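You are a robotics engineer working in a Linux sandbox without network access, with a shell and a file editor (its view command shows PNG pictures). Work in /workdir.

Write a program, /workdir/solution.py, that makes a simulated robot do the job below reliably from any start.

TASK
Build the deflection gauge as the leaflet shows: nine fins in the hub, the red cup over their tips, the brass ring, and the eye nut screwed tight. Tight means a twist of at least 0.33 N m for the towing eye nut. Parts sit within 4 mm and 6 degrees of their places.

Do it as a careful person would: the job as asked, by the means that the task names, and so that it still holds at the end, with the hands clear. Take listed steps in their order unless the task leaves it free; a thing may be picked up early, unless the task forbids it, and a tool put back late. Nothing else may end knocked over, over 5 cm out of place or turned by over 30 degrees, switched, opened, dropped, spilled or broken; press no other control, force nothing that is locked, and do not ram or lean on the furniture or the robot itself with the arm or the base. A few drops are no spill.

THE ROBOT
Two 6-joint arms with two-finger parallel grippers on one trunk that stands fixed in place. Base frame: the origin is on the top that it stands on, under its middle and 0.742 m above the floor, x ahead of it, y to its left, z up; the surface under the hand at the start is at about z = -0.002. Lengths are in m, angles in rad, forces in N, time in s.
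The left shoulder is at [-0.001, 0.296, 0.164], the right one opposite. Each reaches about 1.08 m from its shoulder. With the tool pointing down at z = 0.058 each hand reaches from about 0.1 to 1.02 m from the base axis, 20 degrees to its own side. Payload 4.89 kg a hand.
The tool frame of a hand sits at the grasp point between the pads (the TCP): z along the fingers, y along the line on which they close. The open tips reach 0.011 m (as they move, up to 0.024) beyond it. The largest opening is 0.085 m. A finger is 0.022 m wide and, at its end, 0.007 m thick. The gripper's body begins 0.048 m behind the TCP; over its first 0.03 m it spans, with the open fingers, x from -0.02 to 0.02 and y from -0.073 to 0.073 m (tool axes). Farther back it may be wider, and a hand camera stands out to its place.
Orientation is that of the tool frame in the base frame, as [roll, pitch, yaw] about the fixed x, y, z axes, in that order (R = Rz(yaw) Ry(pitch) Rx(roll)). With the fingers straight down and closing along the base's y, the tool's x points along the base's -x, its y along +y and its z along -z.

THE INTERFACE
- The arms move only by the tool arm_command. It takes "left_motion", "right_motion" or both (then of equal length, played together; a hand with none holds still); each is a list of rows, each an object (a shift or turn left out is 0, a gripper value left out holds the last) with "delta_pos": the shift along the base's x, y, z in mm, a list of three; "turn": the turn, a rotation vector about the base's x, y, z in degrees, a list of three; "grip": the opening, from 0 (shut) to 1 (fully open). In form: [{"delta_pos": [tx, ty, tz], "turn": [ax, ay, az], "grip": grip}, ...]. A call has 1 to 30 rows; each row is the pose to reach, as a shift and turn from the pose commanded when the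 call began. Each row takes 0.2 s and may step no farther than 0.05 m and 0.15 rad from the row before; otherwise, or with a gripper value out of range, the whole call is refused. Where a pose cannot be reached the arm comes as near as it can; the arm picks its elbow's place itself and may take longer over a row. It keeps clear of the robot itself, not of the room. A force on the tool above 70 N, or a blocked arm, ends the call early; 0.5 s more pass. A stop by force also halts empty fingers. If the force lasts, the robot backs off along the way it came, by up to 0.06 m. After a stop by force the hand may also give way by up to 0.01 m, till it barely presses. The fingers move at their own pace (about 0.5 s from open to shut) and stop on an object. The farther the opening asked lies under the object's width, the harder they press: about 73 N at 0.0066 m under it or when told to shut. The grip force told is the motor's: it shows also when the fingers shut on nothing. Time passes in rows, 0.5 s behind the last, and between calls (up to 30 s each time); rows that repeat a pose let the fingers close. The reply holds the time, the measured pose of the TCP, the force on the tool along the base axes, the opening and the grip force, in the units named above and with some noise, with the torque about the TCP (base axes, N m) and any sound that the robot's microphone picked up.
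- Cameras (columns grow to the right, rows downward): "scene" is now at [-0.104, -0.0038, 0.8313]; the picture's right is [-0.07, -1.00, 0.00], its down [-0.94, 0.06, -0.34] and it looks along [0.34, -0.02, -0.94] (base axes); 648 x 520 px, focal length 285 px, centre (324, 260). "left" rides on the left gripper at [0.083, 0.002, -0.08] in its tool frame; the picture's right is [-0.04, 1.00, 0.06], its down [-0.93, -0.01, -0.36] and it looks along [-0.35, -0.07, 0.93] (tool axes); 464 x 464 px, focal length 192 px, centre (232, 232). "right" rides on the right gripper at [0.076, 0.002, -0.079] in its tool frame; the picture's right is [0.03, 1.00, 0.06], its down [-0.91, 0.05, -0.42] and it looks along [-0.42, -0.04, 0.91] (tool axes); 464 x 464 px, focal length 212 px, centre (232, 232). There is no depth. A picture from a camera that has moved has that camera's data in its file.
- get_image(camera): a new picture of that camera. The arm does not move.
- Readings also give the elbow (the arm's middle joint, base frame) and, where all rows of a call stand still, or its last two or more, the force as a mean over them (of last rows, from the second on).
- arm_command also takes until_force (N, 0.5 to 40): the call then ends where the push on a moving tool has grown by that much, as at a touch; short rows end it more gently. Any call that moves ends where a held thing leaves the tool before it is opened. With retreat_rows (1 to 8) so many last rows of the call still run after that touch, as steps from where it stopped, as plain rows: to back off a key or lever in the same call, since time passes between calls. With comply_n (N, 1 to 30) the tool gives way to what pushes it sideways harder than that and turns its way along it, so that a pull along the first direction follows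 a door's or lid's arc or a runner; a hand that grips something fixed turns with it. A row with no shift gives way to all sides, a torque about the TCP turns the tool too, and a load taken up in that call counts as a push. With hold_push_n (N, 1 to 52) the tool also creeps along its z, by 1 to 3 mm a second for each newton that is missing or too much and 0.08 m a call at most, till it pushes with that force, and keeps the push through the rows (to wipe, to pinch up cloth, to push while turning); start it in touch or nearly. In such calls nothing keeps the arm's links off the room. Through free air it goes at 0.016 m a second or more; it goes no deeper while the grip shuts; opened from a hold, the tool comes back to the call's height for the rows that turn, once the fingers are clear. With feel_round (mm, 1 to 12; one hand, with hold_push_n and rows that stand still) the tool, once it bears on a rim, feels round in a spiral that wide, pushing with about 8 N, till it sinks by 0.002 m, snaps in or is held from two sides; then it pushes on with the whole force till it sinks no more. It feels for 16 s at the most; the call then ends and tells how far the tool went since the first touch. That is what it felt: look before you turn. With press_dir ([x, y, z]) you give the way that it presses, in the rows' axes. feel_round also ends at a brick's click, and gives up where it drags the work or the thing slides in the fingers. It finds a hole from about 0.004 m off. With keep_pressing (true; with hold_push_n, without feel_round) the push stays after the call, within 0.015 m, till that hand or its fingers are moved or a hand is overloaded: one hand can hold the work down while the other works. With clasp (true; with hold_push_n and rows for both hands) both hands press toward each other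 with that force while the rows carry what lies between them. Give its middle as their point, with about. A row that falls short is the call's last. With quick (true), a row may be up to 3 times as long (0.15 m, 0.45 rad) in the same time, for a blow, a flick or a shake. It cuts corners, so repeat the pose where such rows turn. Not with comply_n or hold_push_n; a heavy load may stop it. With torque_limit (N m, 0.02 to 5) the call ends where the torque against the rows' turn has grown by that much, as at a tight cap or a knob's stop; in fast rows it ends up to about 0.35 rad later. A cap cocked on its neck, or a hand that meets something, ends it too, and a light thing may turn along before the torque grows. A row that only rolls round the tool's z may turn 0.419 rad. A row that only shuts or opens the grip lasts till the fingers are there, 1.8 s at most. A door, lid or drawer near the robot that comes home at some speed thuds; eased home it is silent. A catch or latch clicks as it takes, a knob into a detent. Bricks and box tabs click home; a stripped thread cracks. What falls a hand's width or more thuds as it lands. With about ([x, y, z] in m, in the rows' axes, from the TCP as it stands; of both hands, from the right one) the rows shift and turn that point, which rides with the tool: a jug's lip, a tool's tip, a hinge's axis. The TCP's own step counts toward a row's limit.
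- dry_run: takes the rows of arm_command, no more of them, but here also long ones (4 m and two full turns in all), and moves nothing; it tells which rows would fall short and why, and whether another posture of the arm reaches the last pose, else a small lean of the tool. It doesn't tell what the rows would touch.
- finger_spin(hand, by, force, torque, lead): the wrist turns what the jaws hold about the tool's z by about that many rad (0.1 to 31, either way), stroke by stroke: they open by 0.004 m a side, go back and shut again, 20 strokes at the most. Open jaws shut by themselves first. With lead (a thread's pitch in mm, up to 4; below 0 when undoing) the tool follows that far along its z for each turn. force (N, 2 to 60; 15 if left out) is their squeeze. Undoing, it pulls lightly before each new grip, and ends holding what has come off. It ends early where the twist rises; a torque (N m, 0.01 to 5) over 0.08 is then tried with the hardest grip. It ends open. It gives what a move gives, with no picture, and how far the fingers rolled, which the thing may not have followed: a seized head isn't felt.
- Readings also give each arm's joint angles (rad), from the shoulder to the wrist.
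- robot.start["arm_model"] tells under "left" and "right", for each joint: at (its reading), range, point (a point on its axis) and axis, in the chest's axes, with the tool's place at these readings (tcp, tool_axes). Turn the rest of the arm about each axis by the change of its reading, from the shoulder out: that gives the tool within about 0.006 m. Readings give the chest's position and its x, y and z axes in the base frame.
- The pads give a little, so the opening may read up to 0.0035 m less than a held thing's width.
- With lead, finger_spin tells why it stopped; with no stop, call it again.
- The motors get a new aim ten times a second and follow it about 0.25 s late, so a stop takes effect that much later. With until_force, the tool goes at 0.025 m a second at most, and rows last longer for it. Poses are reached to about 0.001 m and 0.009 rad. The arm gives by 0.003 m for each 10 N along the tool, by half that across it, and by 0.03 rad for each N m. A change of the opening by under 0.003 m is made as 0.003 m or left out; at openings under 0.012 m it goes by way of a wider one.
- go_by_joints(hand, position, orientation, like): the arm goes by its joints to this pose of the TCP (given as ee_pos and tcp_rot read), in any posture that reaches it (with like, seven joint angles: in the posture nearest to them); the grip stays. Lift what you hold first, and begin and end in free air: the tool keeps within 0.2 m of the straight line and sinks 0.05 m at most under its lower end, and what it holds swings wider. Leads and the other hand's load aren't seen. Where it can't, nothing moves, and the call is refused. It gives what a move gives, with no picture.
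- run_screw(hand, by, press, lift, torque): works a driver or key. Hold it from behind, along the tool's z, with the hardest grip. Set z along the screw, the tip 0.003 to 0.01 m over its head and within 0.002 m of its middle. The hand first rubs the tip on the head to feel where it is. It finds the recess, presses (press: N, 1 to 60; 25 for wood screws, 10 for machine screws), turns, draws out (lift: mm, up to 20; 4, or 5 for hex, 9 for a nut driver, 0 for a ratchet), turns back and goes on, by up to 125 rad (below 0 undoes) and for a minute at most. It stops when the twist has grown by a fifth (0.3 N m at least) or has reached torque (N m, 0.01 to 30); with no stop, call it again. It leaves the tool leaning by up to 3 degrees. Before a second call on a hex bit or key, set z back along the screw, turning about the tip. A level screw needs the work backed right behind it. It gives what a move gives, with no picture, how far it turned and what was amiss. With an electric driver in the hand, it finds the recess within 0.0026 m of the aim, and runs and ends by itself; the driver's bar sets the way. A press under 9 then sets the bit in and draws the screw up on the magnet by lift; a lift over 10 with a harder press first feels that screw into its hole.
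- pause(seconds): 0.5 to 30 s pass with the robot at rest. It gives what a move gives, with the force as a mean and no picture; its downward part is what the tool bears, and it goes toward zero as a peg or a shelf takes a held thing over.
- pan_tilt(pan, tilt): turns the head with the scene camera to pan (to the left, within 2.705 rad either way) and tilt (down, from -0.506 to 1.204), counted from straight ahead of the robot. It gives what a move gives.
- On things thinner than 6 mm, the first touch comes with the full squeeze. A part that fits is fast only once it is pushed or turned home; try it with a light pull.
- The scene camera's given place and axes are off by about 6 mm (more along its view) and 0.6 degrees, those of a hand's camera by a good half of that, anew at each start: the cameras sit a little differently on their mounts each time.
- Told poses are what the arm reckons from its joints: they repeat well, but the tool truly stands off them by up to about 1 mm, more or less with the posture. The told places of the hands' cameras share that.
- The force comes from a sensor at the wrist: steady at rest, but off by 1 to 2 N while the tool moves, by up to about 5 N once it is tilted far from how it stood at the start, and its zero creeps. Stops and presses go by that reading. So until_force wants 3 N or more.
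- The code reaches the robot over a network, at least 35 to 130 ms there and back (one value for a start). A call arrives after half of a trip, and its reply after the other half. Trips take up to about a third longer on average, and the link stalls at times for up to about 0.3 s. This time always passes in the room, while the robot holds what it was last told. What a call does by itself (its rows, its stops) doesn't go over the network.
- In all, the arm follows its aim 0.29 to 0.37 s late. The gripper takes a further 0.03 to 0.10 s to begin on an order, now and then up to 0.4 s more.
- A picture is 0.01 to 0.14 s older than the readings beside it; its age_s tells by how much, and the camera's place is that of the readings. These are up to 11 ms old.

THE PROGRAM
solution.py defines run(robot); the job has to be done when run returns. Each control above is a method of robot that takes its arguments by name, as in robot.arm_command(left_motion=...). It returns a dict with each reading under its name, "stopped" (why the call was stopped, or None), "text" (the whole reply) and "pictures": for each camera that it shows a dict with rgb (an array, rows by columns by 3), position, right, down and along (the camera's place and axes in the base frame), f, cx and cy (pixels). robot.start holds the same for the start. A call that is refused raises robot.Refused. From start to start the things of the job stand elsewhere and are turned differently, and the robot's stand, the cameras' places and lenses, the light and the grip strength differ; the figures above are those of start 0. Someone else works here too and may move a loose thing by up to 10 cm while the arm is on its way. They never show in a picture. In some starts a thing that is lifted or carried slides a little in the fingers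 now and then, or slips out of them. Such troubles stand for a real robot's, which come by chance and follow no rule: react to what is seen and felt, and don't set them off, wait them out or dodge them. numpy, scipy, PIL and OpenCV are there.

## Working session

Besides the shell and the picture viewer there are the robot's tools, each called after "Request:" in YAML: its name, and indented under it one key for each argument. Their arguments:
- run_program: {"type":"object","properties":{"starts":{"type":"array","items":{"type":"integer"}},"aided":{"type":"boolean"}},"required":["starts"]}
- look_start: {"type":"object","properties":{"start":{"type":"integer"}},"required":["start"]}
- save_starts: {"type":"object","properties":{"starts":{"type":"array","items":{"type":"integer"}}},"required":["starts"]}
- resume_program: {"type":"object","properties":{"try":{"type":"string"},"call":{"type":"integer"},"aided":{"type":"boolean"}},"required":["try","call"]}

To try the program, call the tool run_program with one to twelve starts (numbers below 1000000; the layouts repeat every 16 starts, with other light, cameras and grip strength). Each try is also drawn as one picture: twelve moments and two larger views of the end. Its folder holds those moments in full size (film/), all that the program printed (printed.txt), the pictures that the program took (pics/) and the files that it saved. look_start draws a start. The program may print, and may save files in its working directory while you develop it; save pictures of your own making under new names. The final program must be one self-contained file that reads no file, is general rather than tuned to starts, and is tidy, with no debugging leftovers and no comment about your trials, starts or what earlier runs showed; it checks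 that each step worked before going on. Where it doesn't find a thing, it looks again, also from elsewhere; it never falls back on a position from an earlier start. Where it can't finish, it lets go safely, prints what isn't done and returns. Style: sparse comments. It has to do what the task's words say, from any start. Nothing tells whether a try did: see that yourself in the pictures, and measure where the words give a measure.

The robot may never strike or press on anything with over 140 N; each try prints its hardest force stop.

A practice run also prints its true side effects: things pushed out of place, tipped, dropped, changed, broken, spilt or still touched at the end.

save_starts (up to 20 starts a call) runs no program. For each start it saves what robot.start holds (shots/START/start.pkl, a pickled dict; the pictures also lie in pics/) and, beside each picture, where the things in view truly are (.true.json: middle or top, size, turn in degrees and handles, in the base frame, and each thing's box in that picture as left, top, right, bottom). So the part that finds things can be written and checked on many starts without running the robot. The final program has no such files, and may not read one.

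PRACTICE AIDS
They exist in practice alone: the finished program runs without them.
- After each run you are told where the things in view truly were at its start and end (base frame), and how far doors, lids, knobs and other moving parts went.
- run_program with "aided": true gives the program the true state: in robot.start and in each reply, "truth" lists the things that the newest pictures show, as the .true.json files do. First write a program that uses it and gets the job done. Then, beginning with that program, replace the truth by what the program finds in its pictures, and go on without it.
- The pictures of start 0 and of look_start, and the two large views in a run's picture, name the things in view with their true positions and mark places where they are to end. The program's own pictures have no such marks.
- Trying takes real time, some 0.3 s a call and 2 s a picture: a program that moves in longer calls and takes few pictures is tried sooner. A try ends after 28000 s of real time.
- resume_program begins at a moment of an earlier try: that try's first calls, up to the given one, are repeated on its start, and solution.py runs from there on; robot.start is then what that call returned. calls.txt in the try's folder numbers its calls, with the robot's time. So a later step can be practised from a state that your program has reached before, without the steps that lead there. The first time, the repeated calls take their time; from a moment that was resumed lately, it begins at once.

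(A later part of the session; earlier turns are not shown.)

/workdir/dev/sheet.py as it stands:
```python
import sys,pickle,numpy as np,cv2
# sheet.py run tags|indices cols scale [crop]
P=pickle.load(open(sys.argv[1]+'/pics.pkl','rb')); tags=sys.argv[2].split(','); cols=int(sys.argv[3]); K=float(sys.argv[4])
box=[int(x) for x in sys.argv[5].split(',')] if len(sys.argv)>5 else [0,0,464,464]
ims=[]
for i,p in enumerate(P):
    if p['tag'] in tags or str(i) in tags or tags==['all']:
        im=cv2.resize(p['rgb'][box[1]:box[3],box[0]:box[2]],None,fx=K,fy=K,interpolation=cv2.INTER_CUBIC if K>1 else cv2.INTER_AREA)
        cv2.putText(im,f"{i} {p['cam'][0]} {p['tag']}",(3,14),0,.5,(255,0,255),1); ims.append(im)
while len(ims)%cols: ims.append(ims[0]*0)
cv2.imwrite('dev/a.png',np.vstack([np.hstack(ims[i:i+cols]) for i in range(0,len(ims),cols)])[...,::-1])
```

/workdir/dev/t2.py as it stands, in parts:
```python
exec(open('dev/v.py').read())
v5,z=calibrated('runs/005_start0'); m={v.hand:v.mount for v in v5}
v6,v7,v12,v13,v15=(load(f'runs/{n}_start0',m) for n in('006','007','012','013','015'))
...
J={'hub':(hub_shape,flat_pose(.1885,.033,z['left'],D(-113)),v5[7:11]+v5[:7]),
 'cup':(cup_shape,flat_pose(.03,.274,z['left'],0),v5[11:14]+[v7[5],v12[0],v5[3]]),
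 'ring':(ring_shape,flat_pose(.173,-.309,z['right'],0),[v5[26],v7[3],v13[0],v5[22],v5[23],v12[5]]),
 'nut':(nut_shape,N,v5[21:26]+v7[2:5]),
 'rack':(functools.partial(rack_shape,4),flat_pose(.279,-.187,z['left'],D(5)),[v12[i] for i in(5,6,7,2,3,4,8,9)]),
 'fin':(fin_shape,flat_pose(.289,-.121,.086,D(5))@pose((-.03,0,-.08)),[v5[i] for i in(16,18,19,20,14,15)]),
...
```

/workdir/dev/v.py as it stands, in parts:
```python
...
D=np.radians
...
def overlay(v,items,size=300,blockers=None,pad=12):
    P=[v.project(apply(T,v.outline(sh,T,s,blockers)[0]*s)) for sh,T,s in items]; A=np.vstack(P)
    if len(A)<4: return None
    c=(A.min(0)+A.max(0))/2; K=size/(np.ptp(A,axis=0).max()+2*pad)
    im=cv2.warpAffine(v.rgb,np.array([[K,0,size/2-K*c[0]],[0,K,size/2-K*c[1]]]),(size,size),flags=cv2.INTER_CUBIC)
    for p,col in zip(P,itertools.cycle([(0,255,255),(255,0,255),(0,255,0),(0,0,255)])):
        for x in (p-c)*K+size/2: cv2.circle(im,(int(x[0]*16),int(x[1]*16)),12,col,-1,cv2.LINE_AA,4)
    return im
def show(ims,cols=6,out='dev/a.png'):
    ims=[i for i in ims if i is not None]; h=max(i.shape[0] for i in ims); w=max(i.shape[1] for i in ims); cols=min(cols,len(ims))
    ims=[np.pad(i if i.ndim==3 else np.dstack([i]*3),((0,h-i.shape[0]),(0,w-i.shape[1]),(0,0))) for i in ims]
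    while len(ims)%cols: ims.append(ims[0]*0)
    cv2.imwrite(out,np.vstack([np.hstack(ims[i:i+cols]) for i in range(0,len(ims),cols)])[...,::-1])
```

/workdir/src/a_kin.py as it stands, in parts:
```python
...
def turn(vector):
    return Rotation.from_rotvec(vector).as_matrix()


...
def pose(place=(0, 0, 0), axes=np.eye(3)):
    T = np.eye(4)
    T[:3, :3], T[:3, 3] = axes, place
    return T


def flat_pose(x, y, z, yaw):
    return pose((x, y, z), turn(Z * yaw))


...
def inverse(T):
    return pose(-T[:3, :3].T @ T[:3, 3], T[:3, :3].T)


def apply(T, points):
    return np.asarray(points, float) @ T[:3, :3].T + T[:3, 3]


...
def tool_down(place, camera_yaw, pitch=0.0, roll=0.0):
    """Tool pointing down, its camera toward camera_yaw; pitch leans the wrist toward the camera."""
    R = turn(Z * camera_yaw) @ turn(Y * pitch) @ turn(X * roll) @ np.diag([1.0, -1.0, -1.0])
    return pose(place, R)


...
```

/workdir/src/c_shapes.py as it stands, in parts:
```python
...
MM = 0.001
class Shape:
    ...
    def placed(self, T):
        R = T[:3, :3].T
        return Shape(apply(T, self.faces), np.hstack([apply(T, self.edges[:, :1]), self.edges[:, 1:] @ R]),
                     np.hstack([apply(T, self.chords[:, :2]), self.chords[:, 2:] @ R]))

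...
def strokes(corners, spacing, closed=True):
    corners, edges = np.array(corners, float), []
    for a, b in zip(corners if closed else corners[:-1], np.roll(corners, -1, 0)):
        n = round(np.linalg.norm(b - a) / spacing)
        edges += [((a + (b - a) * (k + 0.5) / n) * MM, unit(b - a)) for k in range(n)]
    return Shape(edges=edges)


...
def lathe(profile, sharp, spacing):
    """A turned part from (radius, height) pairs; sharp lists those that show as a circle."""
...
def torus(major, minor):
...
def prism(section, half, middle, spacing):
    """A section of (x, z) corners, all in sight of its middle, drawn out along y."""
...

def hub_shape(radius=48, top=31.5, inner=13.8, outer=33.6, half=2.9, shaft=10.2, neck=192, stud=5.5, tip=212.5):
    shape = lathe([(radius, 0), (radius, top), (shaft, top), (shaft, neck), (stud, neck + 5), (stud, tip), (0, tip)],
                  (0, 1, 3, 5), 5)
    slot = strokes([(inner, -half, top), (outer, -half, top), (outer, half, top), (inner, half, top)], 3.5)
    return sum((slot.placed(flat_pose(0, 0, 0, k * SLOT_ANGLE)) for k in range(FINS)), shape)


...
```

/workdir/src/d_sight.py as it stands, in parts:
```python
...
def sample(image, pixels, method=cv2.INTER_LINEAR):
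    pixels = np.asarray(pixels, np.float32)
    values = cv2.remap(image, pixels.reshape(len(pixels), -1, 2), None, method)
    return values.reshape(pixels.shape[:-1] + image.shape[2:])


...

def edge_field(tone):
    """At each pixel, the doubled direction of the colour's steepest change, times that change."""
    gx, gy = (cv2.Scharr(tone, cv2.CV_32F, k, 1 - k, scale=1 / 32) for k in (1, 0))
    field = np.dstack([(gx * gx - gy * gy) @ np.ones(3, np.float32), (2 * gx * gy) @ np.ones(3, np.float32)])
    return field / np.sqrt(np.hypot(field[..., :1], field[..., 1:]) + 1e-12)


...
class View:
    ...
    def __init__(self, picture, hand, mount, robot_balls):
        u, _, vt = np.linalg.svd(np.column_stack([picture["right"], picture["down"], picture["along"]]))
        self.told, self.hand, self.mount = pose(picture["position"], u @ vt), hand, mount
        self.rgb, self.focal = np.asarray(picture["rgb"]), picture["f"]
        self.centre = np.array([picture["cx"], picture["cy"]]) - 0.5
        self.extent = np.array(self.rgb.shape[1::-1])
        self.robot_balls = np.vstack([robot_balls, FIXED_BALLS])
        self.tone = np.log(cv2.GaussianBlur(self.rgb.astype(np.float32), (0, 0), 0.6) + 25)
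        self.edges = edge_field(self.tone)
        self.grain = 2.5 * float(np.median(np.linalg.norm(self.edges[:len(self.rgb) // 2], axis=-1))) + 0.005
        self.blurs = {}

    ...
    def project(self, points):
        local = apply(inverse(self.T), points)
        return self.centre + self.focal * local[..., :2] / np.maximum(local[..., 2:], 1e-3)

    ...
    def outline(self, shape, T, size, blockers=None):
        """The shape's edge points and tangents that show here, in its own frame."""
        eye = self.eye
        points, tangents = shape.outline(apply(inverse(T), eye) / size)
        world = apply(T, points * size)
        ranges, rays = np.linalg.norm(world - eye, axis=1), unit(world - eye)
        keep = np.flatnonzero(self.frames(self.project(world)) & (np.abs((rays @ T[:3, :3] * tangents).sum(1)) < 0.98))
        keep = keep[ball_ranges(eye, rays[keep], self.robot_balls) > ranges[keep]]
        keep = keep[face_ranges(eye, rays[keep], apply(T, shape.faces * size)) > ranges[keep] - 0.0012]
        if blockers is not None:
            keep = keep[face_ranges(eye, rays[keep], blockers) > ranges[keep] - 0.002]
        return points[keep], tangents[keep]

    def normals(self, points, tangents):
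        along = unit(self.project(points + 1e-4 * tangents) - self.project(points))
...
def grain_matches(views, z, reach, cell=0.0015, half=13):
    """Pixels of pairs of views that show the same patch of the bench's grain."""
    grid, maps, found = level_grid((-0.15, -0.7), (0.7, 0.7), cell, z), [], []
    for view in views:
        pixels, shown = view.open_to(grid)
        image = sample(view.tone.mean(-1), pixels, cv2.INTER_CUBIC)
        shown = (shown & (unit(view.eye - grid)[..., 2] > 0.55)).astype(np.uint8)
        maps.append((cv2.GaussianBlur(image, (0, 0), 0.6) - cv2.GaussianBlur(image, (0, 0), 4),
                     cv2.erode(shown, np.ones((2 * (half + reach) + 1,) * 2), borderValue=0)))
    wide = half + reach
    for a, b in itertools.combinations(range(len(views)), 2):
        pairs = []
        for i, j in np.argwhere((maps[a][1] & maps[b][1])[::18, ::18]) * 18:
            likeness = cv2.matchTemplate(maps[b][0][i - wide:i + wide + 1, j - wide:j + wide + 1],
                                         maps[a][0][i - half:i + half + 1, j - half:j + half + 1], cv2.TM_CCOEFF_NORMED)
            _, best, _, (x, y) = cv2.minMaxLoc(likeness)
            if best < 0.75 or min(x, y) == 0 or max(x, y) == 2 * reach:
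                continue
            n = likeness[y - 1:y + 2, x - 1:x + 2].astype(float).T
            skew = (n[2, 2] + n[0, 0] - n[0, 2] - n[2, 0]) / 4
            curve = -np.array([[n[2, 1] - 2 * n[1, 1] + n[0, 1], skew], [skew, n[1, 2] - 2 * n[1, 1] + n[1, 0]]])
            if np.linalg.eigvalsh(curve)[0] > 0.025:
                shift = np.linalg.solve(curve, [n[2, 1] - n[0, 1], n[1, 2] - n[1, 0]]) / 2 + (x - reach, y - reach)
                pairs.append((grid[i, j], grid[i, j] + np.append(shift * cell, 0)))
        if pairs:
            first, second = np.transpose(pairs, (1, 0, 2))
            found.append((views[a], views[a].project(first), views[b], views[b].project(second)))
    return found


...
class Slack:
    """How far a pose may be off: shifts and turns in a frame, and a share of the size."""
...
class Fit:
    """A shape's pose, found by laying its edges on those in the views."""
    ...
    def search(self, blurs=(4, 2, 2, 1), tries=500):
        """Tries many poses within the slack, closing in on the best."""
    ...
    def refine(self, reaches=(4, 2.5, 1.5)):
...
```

View /workdir/dev/a.png

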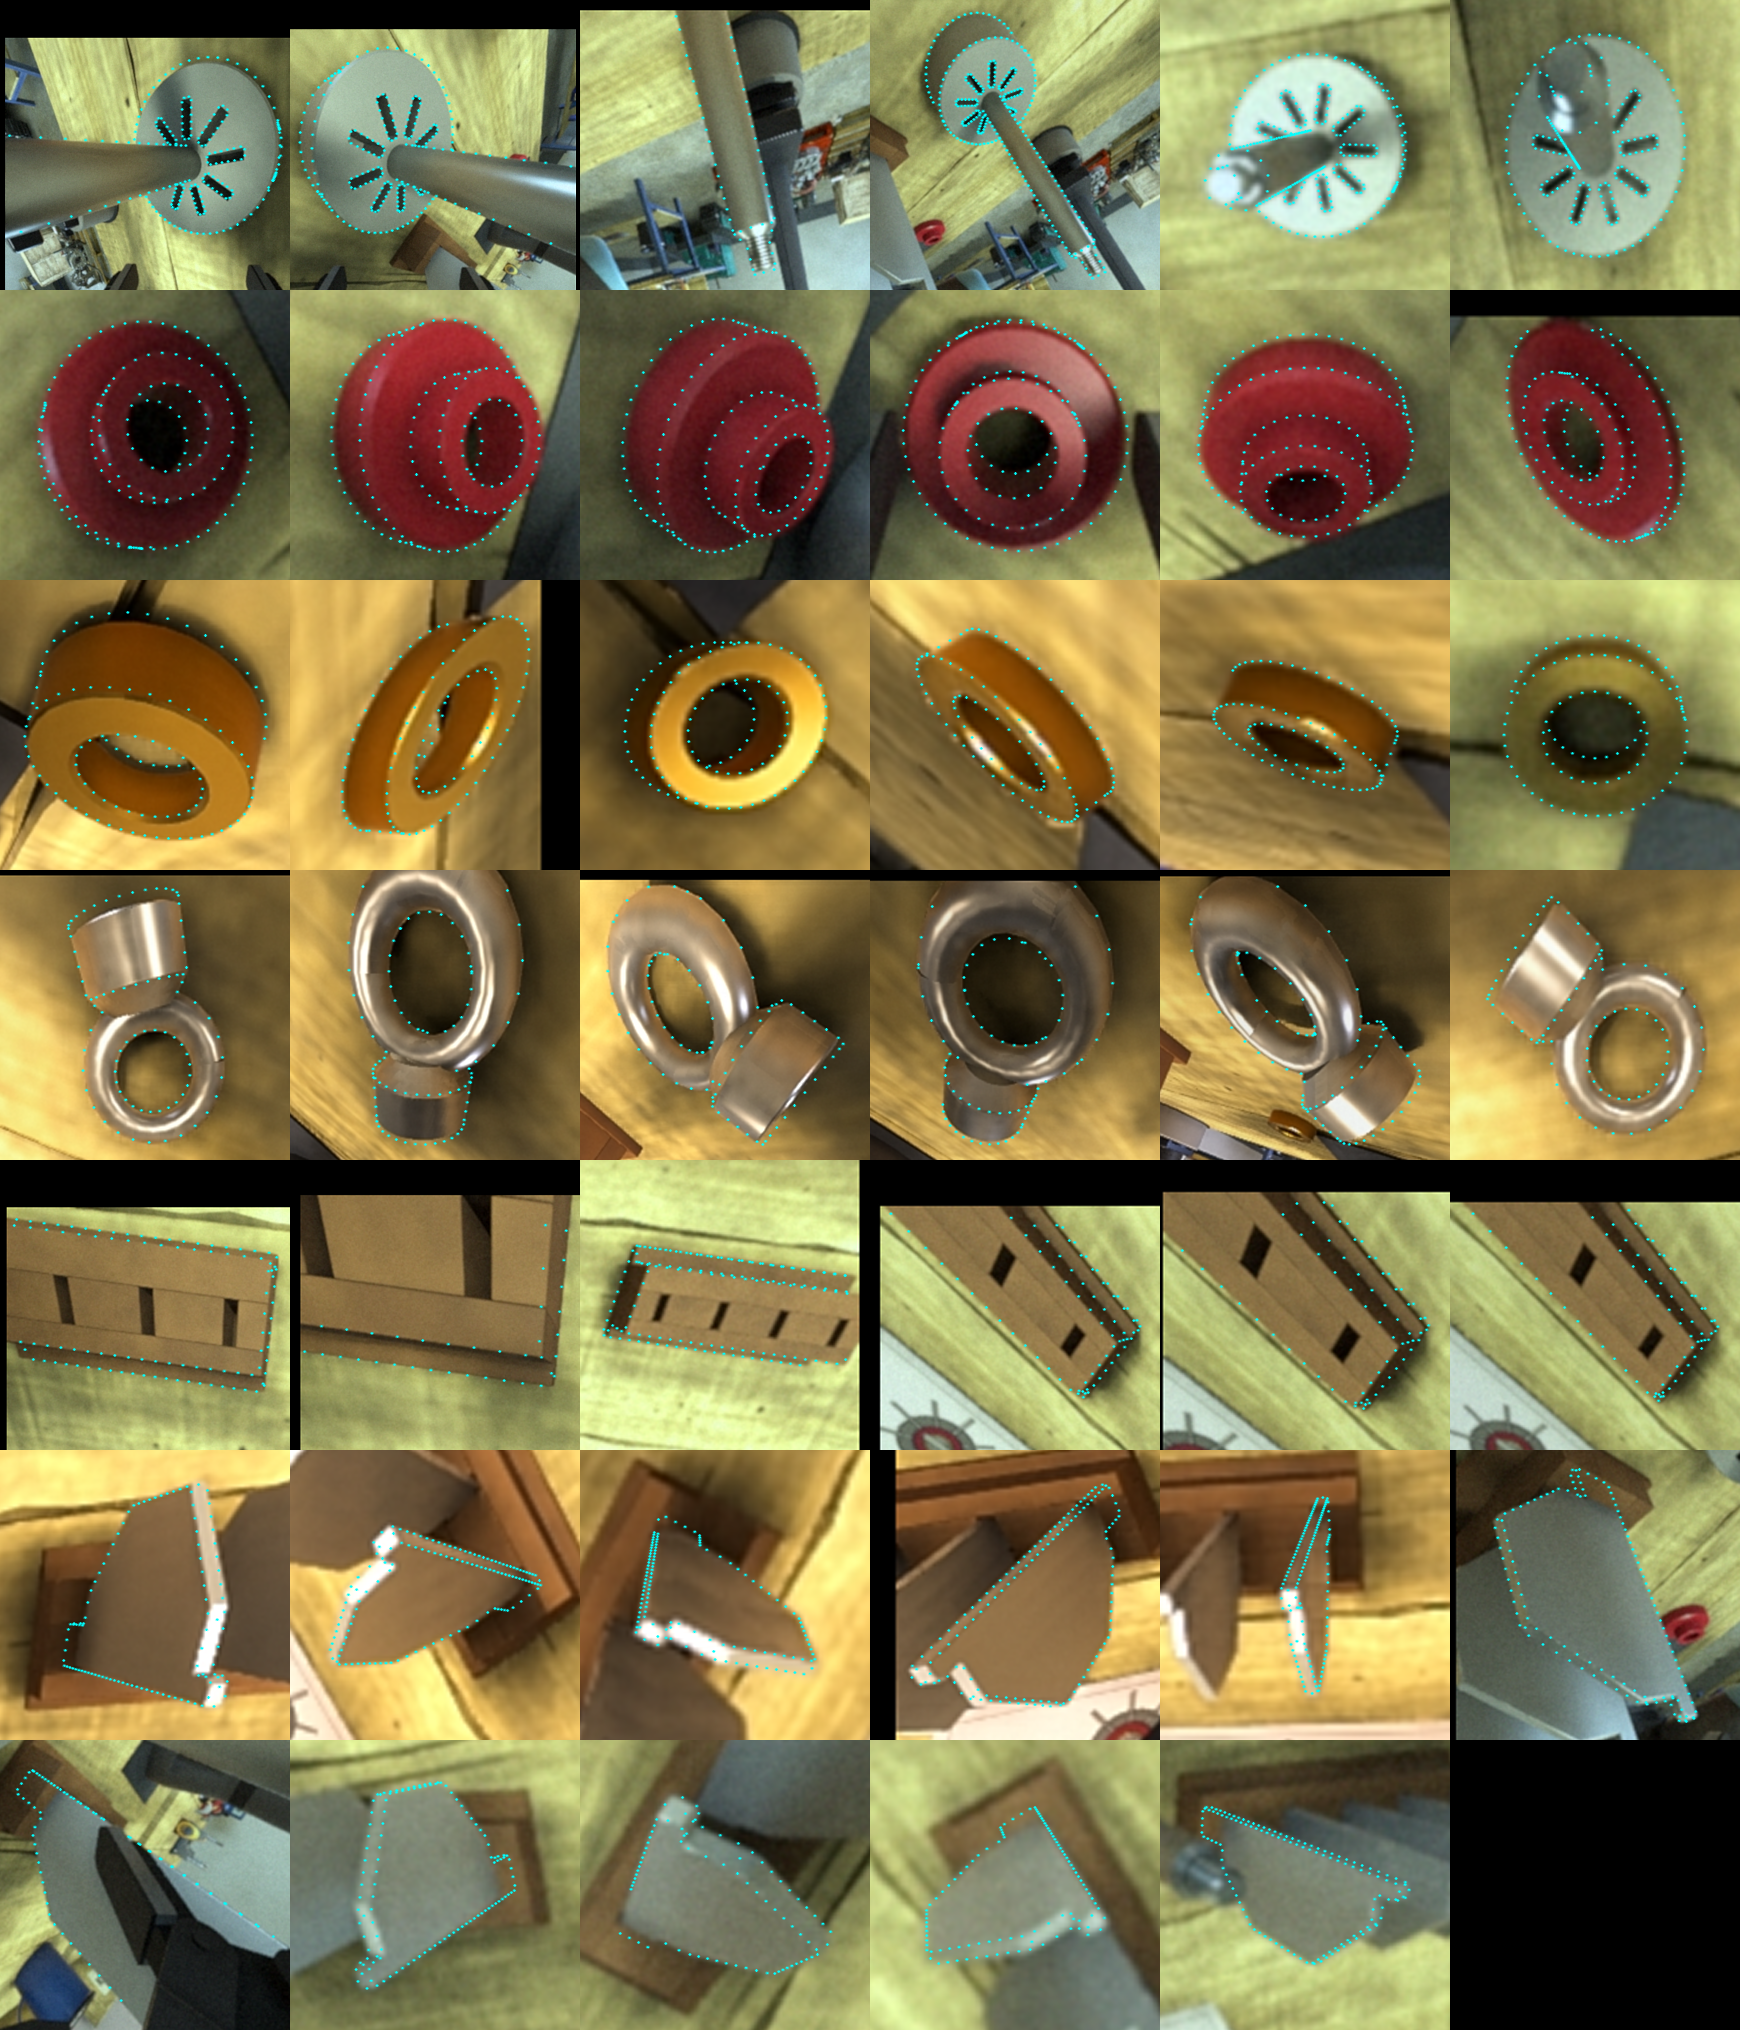

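```bash
cd /workdir && python3 - <<'EOF'
import re
s=open('src/d_sight.py').read()
s=s.replace('''def edge_field(tone):
    """At each pixel, the doubled direction of the colour's steepest change, times that change."""
    gx, gy = (cv2.Scharr(tone, cv2.CV_32F, k, 1 - k, scale=1 / 32) for k in (1, 0))
''','''def edge_field(image):
    """At each pixel, the doubled direction of the colour's steepest change, times that change."""
    level = cv2.GaussianBlur(image, (0, 0), 5) + 25
    gx, gy = (cv2.Scharr(image, cv2.CV_32F, k, 1 - k, scale=1 / 32) / level for k in (1, 0))
''')
s=s.replace('''        self.tone = np.log(cv2.GaussianBlur(self.rgb.astype(np.float32), (0, 0), 0.6) + 25)
        self.edges = edge_field(self.tone)
''','''        self.edges = edge_field(self.rgb)
''')
s=s.replace('''self.rgb, self.focal = np.asarray(picture["rgb"]), picture["f"]''','''self.rgb, self.focal = cv2.GaussianBlur(np.asarray(picture["rgb"], np.float32), (0, 0), 0.55), picture["f"]''')
s=s.replace("image = sample(view.tone.mean(-1), pixels, cv2.INTER_CUBIC)","image = sample(np.log(view.rgb.mean(-1) + 25), pixels, cv2.INTER_CUBIC)")
s=s.replace('''        return points[keep], tangents[keep]

    def normals''','''        keep = keep[np.unique(self.project(world[keep]) // 2 @ (1, 4096), return_index=True)[1]]
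        return points[keep], tangents[keep]

    def normals''')
open('src/d_sight.py','w').write(s)
s=open('src/c_shapes.py').read()
s=s[:s.index('def hub_shape')]+'''def hub_shape(radius=48, rim=47, top=32.6, inner=13.8, outer=33.6, half=2.9, shaft=10.2, neck=192, stud=5.5, tip=212.5):
    shape = lathe([(radius, 0), (radius, top - radius + rim), (rim, top), (shaft, top), (shaft, neck), (stud, neck + 5), (stud, tip), (0, tip)],
                  (0, 2, 4, 6), 5)
    slot = strokes([(inner, -half, top), (outer, -half, top), (outer, half, top), (inner, half, top)], 3.5)
    return sum((slot.placed(flat_pose(0, 0, 0, k * SLOT_ANGLE)) for k in range(FINS)), shape)


def fin_shape(foot=18.7, step=24.6, heel=31, wide=59.7, low=59.8, high=111.3, bx=36, bz=136, ledge=18, neck=147, tip=8, top=159.5, half=2.5):
    return prism([(0, 0), (foot, 0), (foot, step), (heel, step), (wide, low), (wide, high), (bx, bz), (ledge, neck), (tip, neck),
                  (tip, top - 2.5), (tip - 2.5, top), (0, top)], half, (4, 80), 5)


def cup_shape(radius=30.5, skirt=13, shelf=20, boss=17.6, bore=10.6, top=31, ch=0.5):
    return lathe([(bore, 12), (24, 12), (radius - 1.5, 0), (radius, 0), (radius, skirt), (boss, shelf),
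                  (boss, top), (bore, top), (bore, 12)], (0, 3, 4, 5, 6, 7), 3.5)


def ring_shape(radius=18.65, bore=10.6, top=10.2, low=0.5):
    return lathe([(bore, low), (radius, low), (radius, top), (bore, top), (bore, low)], range(4), 2.5)


def nut_shape(radius=14.5, collar=14, neck=8, top=20, major=17.2, minor=5.2, eye=37.5):
    return (lathe([(6, 12), (6, 0), (radius, 0), (radius, collar), (neck, top), (0, top)], (1, 2, 3), 3)
            + torus(major, minor).placed(pose(Z * eye * MM, turn(Y * np.pi / 2))))


def rack_shape(slots, foot=36, sole=8, a=-27, b=25, top=32.6, end=18, end2=12):
    half = (slots - 1) * RACK_PITCH / MM / 2
    return (prism([(-foot, 0), (foot, 0), (foot, sole), (-foot, sole)], half + end, (0, 4), 8)
            + prism([(a, sole), (b, sole), (b, top), (a, top)], half + end2, (0, 20), 8))


FINS = 9
SLOT_ANGLE = 2 * np.pi / FINS
RACK_PITCH = 0.0435
'''
open('src/c_shapes.py','w').write(s)
s=open('dev/v.py').read()
s=s.replace("cv2.warpAffine(v.rgb,","cv2.warpAffine(v.rgb.astype(np.uint8),")
open('dev/v.py','w').write(s)
EOF
cat > dev/t3.py <<'EOF'
exec(open('dev/t2.py').read().split("if __name__")[0])
import inspect
print([(i,v.hand,v.tag) for i,v in enumerate(v6)])
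J['ring']=J['ring'][:2]+(J['ring'][2][:5],)
ims=[]
for k in sys.argv[1:]:
    f,T,vs=J[k]; P={n:p.default for n,p in inspect.signature(f).parameters.items()}
    sl=Slack(pose(T[:3,3]),(.003,.003,.001 if k in('nut','fin','fin2') else 0),(.03,.03,.05) if k in('nut','fin','fin2') else (0,0,.05))
    F=Fit(f(),T,1,sl,vs).search().refine(); step=F.step
    def sc(P,r=(1.5,1.5)):
        F=Fit(f(**P),T,1,sl,vs); F.step=step; return F.refine(r)
    for d in((3,2,1,.5) if k=='rack' else (1,.5,.3)):
        for n in P:
            xs=np.arange(-2,3)*d; ys=np.array([sc({**P,n:P[n]+x}).score for x in xs]); c=np.polyfit(xs,ys,2)
            if np.ptp(ys)>.002: P[n]=round(float(P[n]+(np.clip(-c[1]/2/c[0],-2*d,2*d) if c[0]<0 and d<1 else xs[ys.argmax()])),2)
            step=sc(P).step
    G=sc(P); print(k,F.score,G.score,P,G.T)
    ims+=[overlay(v,[(G.shape,G.T,1)],290) for v in vs[:6]]
show(ims)
EOF
time python3 dev/t3.py hub cup ring nut rack fin
```

```text
[(0, 'left', 'above'), (1, 'left', 'open'), (2, 'left', 'shut'), (3, 'left', 'lift'), (4, 'right', 'fin'), (5, 'right', 'fin'), (6, 'right', 'fin'), (7, 'left', 'over'), (8, 'right', 'over'), (9, 'right', 'down'), (10, 'left', 'done'), (11, 'right', 'done')]
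hub 0.5910240301651478 0.6376672599395854 {'radius': 47.2, 'rim': 47.04, 'top': 33.26, 'inner': 14.07, 'outer': 33.39, 'half': 2.63, 'shaft': 10.17, 'neck': 192.0, 'stud': 5.22, 'tip': 212.02} [[-0.396  0.918  0.     0.188]
 [-0.918 -0.396  0.     0.033]
 [ 0.     0.     1.    -0.002]
 [ 0.     0.     0.     1.   ]]
cup 0.5628209048627896 0.6189301067792959 {'radius': 30.24, 'skirt': 13.84, 'shelf': 17.6, 'boss': 17.69, 'bore': 10.51, 'top': 30.39, 'ch': 0.5} [[ 1.    -0.     0.     0.03 ]
 [ 0.     1.     0.     0.274]
 [ 0.     0.     1.    -0.002]
 [ 0.     0.     0.     1.   ]]
ring 0.5555875888344863 0.6393149768282135 {'radius': 18.58, 'bore': 10.97, 'top': 10.63, 'low': 1.26} [[ 1.     0.     0.     0.173]
 [-0.     1.     0.    -0.309]
 [ 0.     0.     1.    -0.003]
 [ 0.     0.     0.     1.   ]]
nut 0.533967724267617 0.5566984538686786 {'radius': 14.44, 'collar': 13.56, 'neck': 8.54, 'top': 20.75, 'major': 17.39, 'minor': 5.06, 'eye': 37.11} [[ 0.169  0.663  0.73   0.284]
 [ 0.14  -0.749  0.648 -0.39 ]
 [ 0.976 -0.008 -0.219  0.015]
 [ 0.     0.     0.     1.   ]]
rack 0.40928334700101593 0.6143256496760836 {'foot': 36.15, 'sole': 7.77, 'a': -27.91, 'b': 22.17, 'top': 32.86, 'end': 17.41, 'end2': 19.1} [[ 0.996 -0.087  0.     0.279]
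 [ 0.087  0.996  0.    -0.186]
 [ 0.     0.     1.    -0.002]
 [ 0.     0.     0.     1.   ]]
fin 0.5486778566851043 0.5866259499088405 {'foot': 17.19, 'step': 23.27, 'heel': 30.25, 'wide': 60.46, 'low': 61.53, 'high': 111.48, 'bx': 36.4, 'bz': 136.47, 'ledge': 21.22, 'neck': 147.24, 'tip': 8.61, 'top': 159.58, 'half': 2.45} [[ 0.996 -0.086  0.006  0.258]
 [ 0.086  0.996 -0.004 -0.123]
 [-0.005  0.004  1.     0.006]
 [ 0.     0.     0.     1.   ]]
real	0m24.362s
user	0m23.798s
sys	0m0.636s
```

View /workdir/dev/a.png

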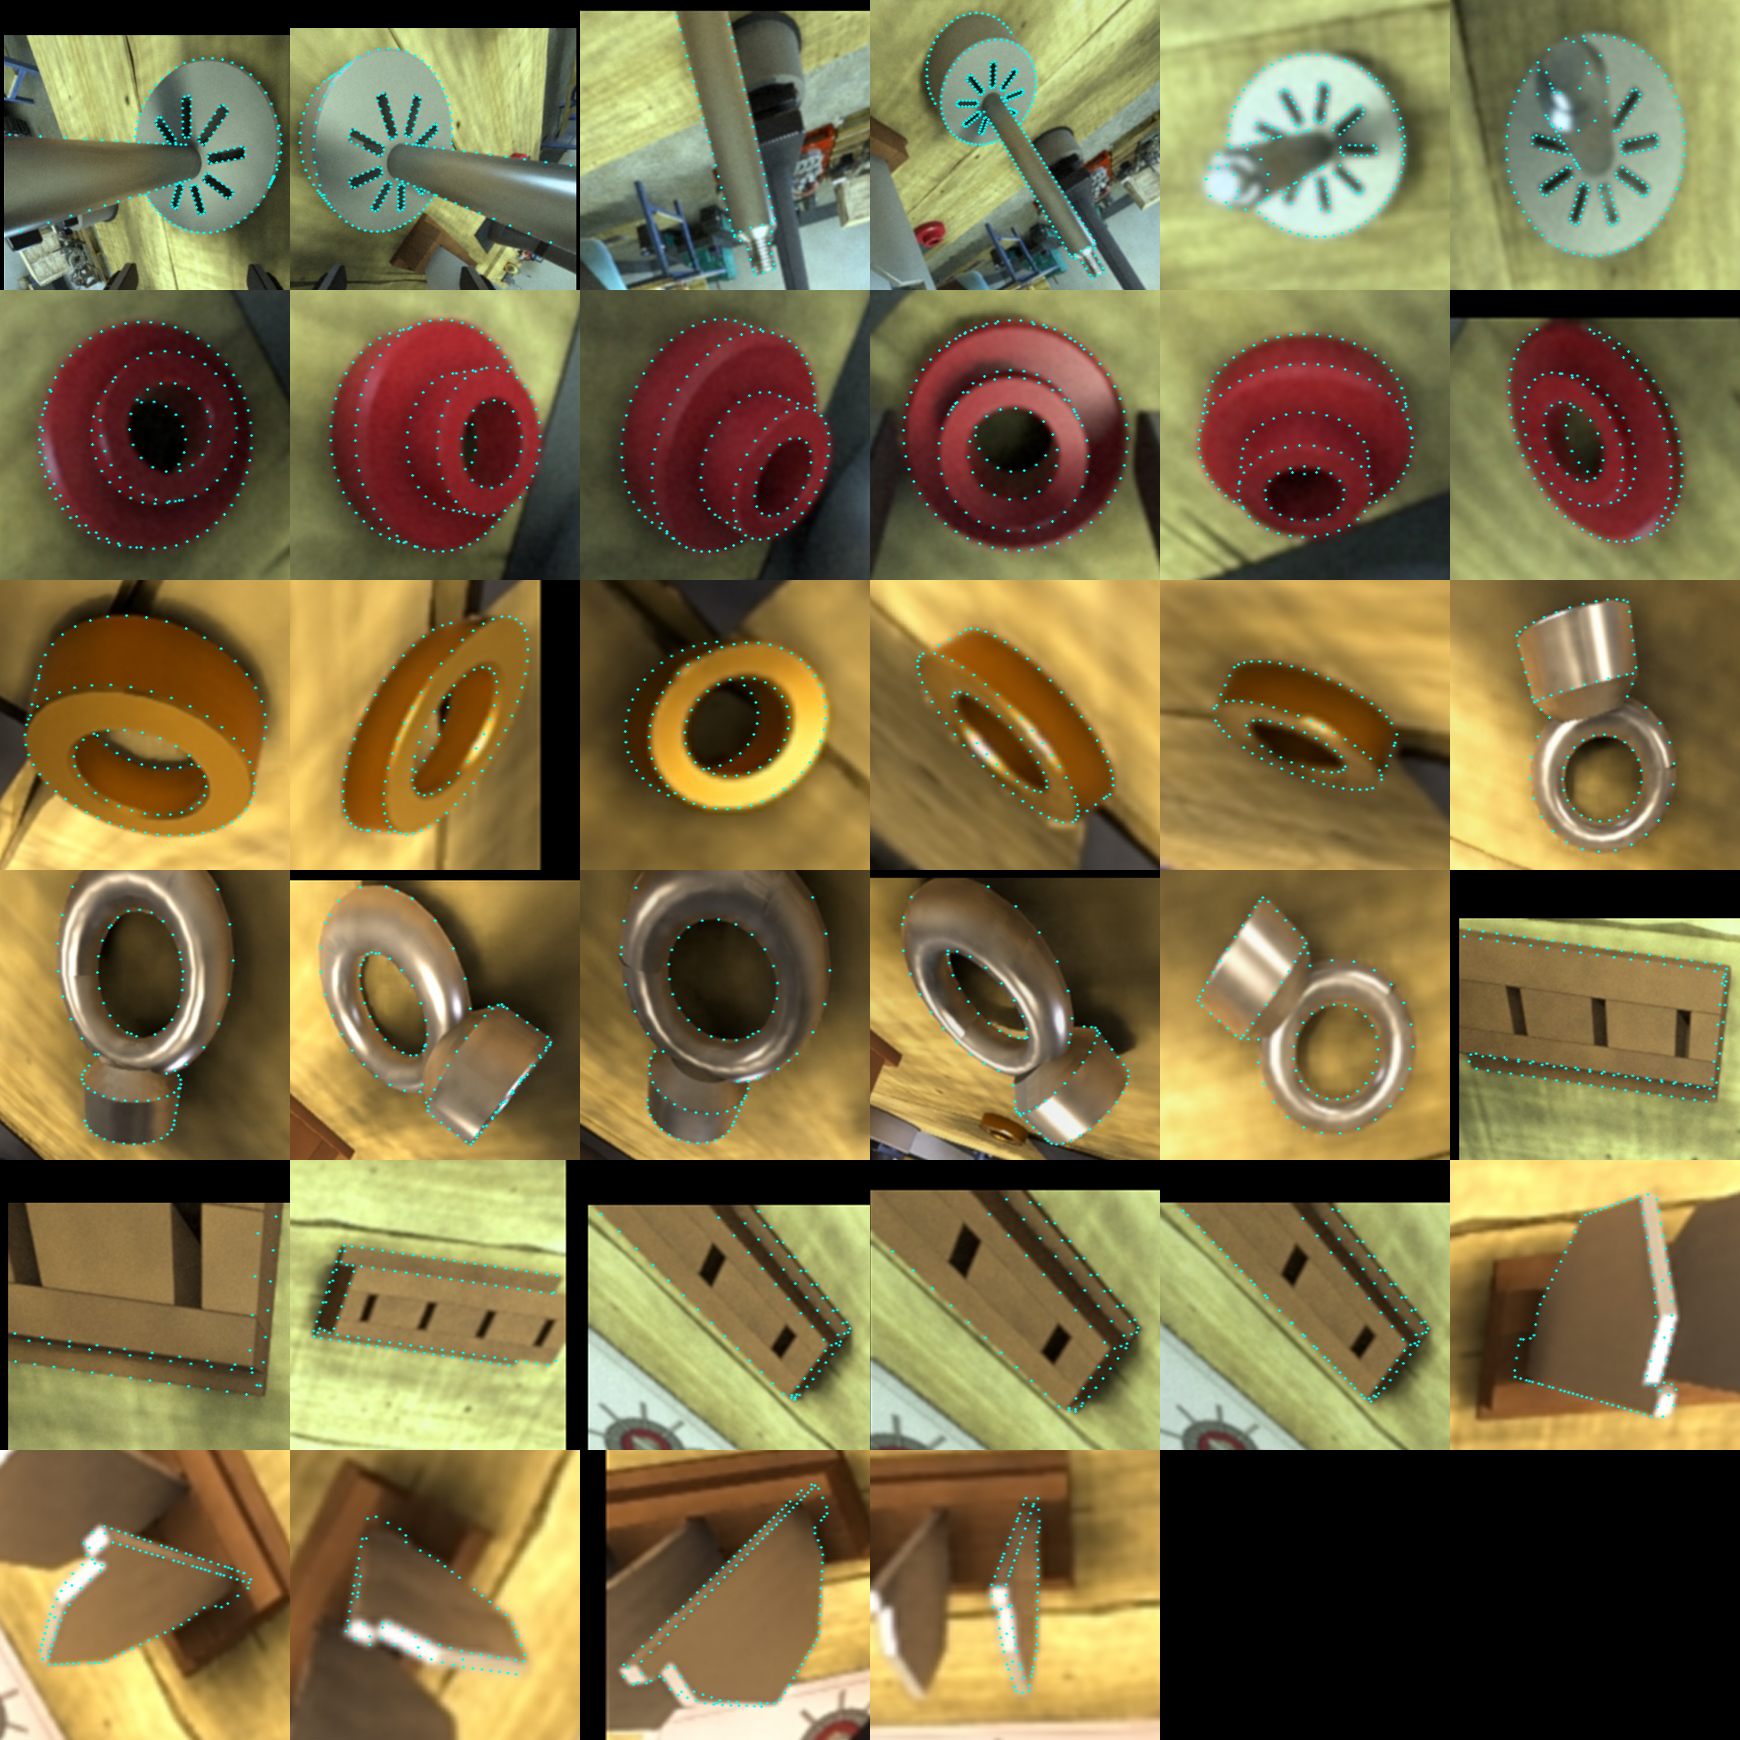

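```bash
cd /workdir && python3 - <<'EOF'
s=open('dev/t3.py').read()
s=s.replace("ims=[]\n","""ims=[]
def tool(v,h): return pose(v.p['last'][h+'_ee_pos'],Rotation.from_euler('xyz',v.p['last'][h+'_tcp_rot']).as_matrix())
J['fin2']=(fin_shape,tool(v6[4],'left')@inverse(tool_down((.03,0,.135),0)),v6[4:7]); print(J['fin2'][1][:3,3]*1000)
""",1).replace("290) for v in vs[:6]]","600) for v in vs[:6]]; print(G.T[:3,3]*1000)")
open('dev/t3.py','w').write(s)
EOF
python3 dev/t3.py fin2; cp dev/a.png dev/b.png; python3 dev/sheet.py runs/006_start0 0,1,2,3,7,10 6 2 160,60,310,400
```

```text
[(0, 'left', 'above'), (1, 'left', 'open'), (2, 'left', 'shut'), (3, 'left', 'lift'), (4, 'right', 'fin'), (5, 'right', 'fin'), (6, 'right', 'fin'), (7, 'left', 'over'), (8, 'right', 'over'), (9, 'right', 'down'), (10, 'left', 'done'), (11, 'right', 'done')]
[242.204  35.103  67.8  ]
fin2 0.6526768940041465 0.7233927803946248 {'foot': 18.63, 'step': 23.96, 'heel': 31.78, 'wide': 61.07, 'low': 58.5, 'high': 112.61, 'bx': 36.51, 'bz': 136.47, 'ledge': 18, 'neck': 149.0, 'tip': 8.94, 'top': 157.65, 'half': -0.03} [[ 0.984 -0.181 -0.005  0.243]
 [ 0.181  0.984  0.002  0.033]
 [ 0.004 -0.003  1.     0.067]
 [ 0.     0.     0.     1.   ]]
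[242.677  32.931  67.428]
```

View /workdir/dev/b.png

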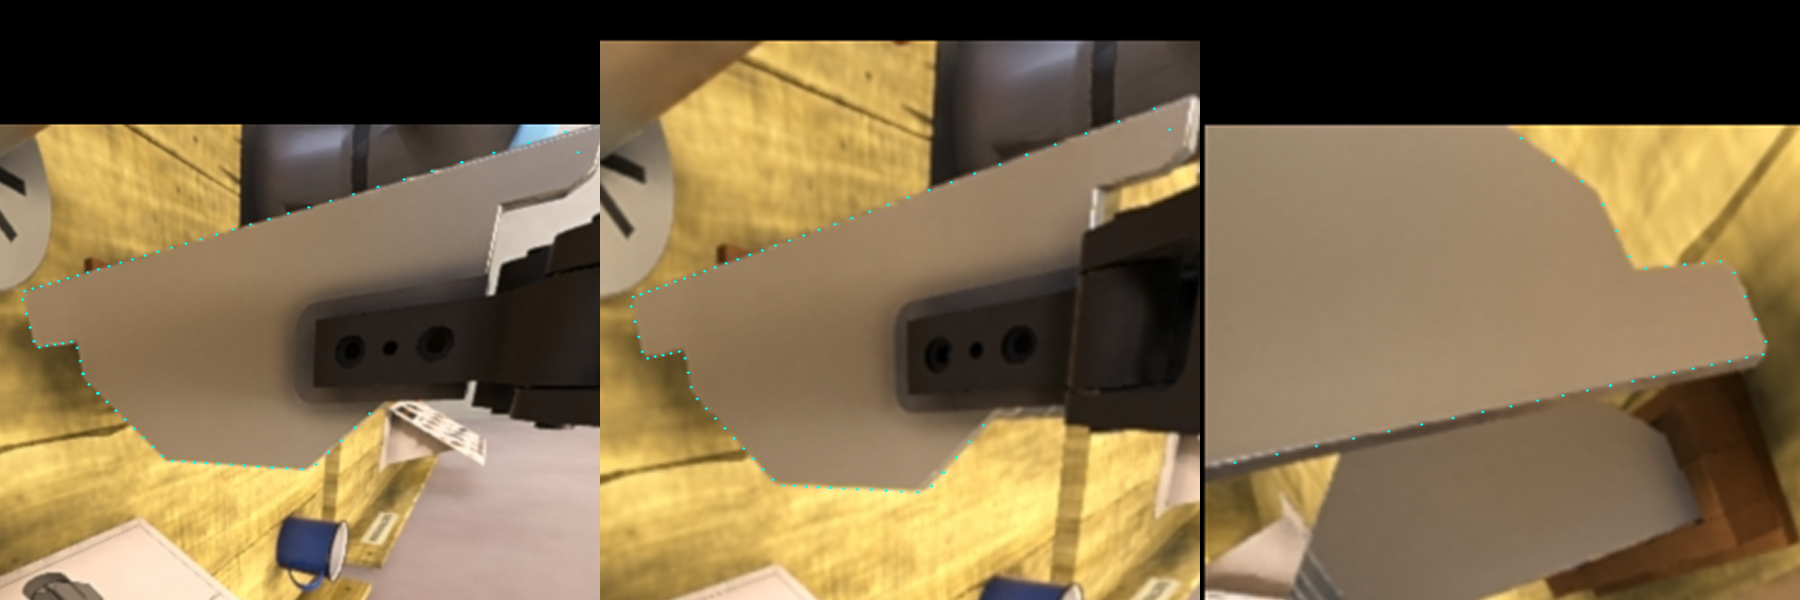

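View /workdir/dev/a.png

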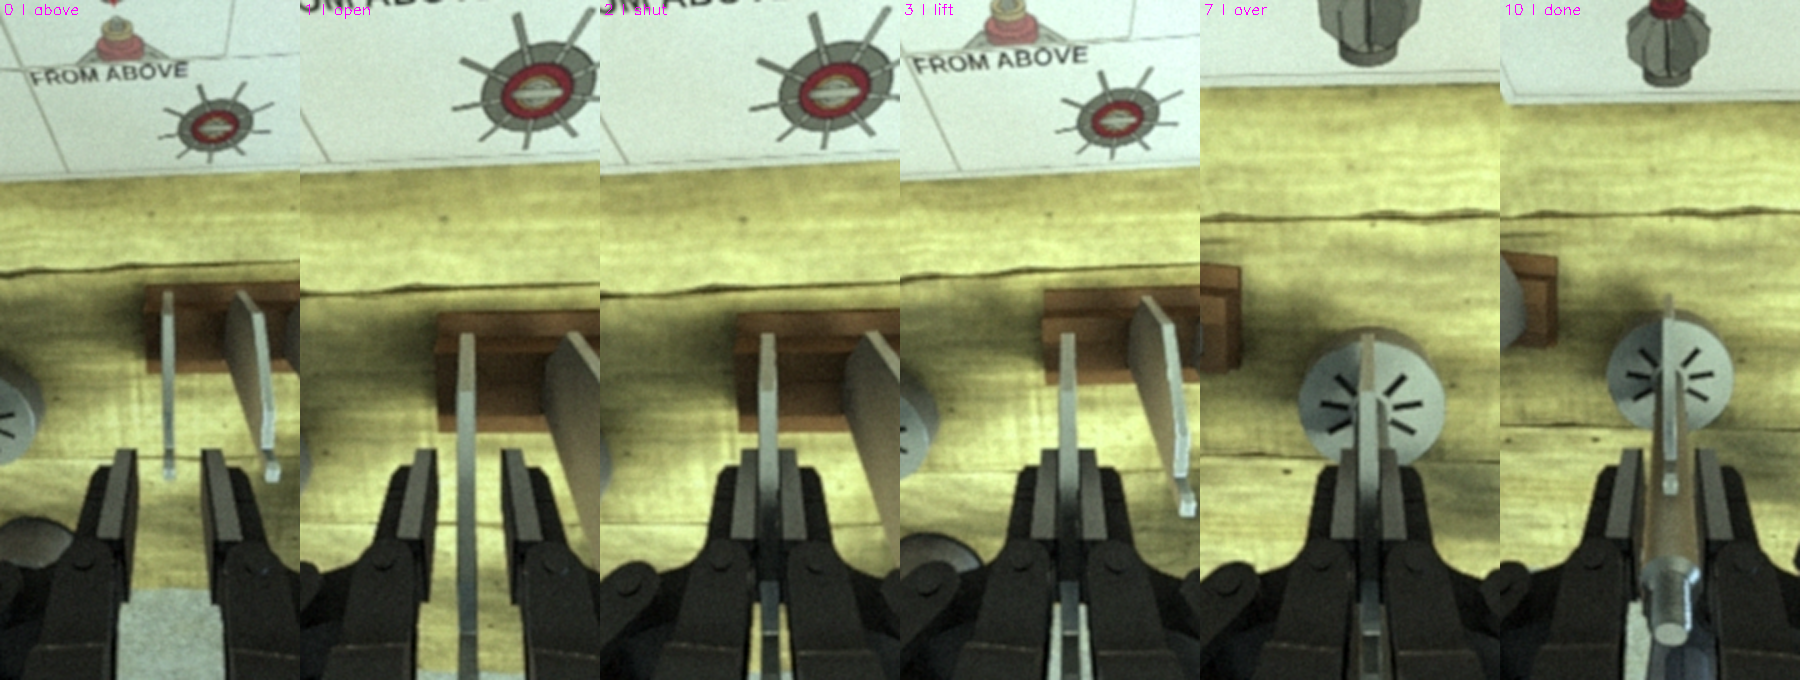

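```bash
cd /workdir && cat > dev/t4.py <<'EOF'
exec(open('dev/t2.py').read().split("if __name__")[0])
def face(v,T,K=7):
    sg=np.sign(apply(inverse(T),v.eye)[1])
    xs,zs=np.meshgrid(np.arange(-10,70,1/K),np.arange(170,90,-1/K))
    im=np.clip(sample(v.rgb,v.project(apply(T,np.dstack([xs,0*xs+2.5*sg,zs])*MM)),cv2.INTER_CUBIC),0,255).astype(np.uint8)
    for x in range(0,70,10):
        for z in range(100,170,10): cv2.drawMarker(im,(int((x+10)*K),int((170-z)*K)),(255,0,255),cv2.MARKER_CROSS,5)
    return im
f,T,vs=J['fin2']; F=Fit(f(),T,1,Slack(pose(T[:3,3]),(.003,.003,.0003),.03),vs).search().refine()
ims=[face(v5[10],F.T)]
T=flat_pose(.1885,.033,z['left'],D(7))@pose((.0143,0,.008))
F=Fit(f(),T,1,Slack(pose(T[:3,3]),(.003,.003,.0003),.03),v6[10:12]).search().refine(); print(F.score,F.T[:3,3]-T[:3,3])
ims+=[face(v6[11],F.T)]
f,T,vs=J['fin']; F=Fit(f(),T,1,Slack(pose(T[:3,3]),(.003,.003,.0003),.03),vs).search().refine()
ims+=[face(v5[16],F.T)]
show(ims)
EOF
python3 dev/t4.py
```

```text
0.539344812060426 [0.001 0.001 0.   ]
```

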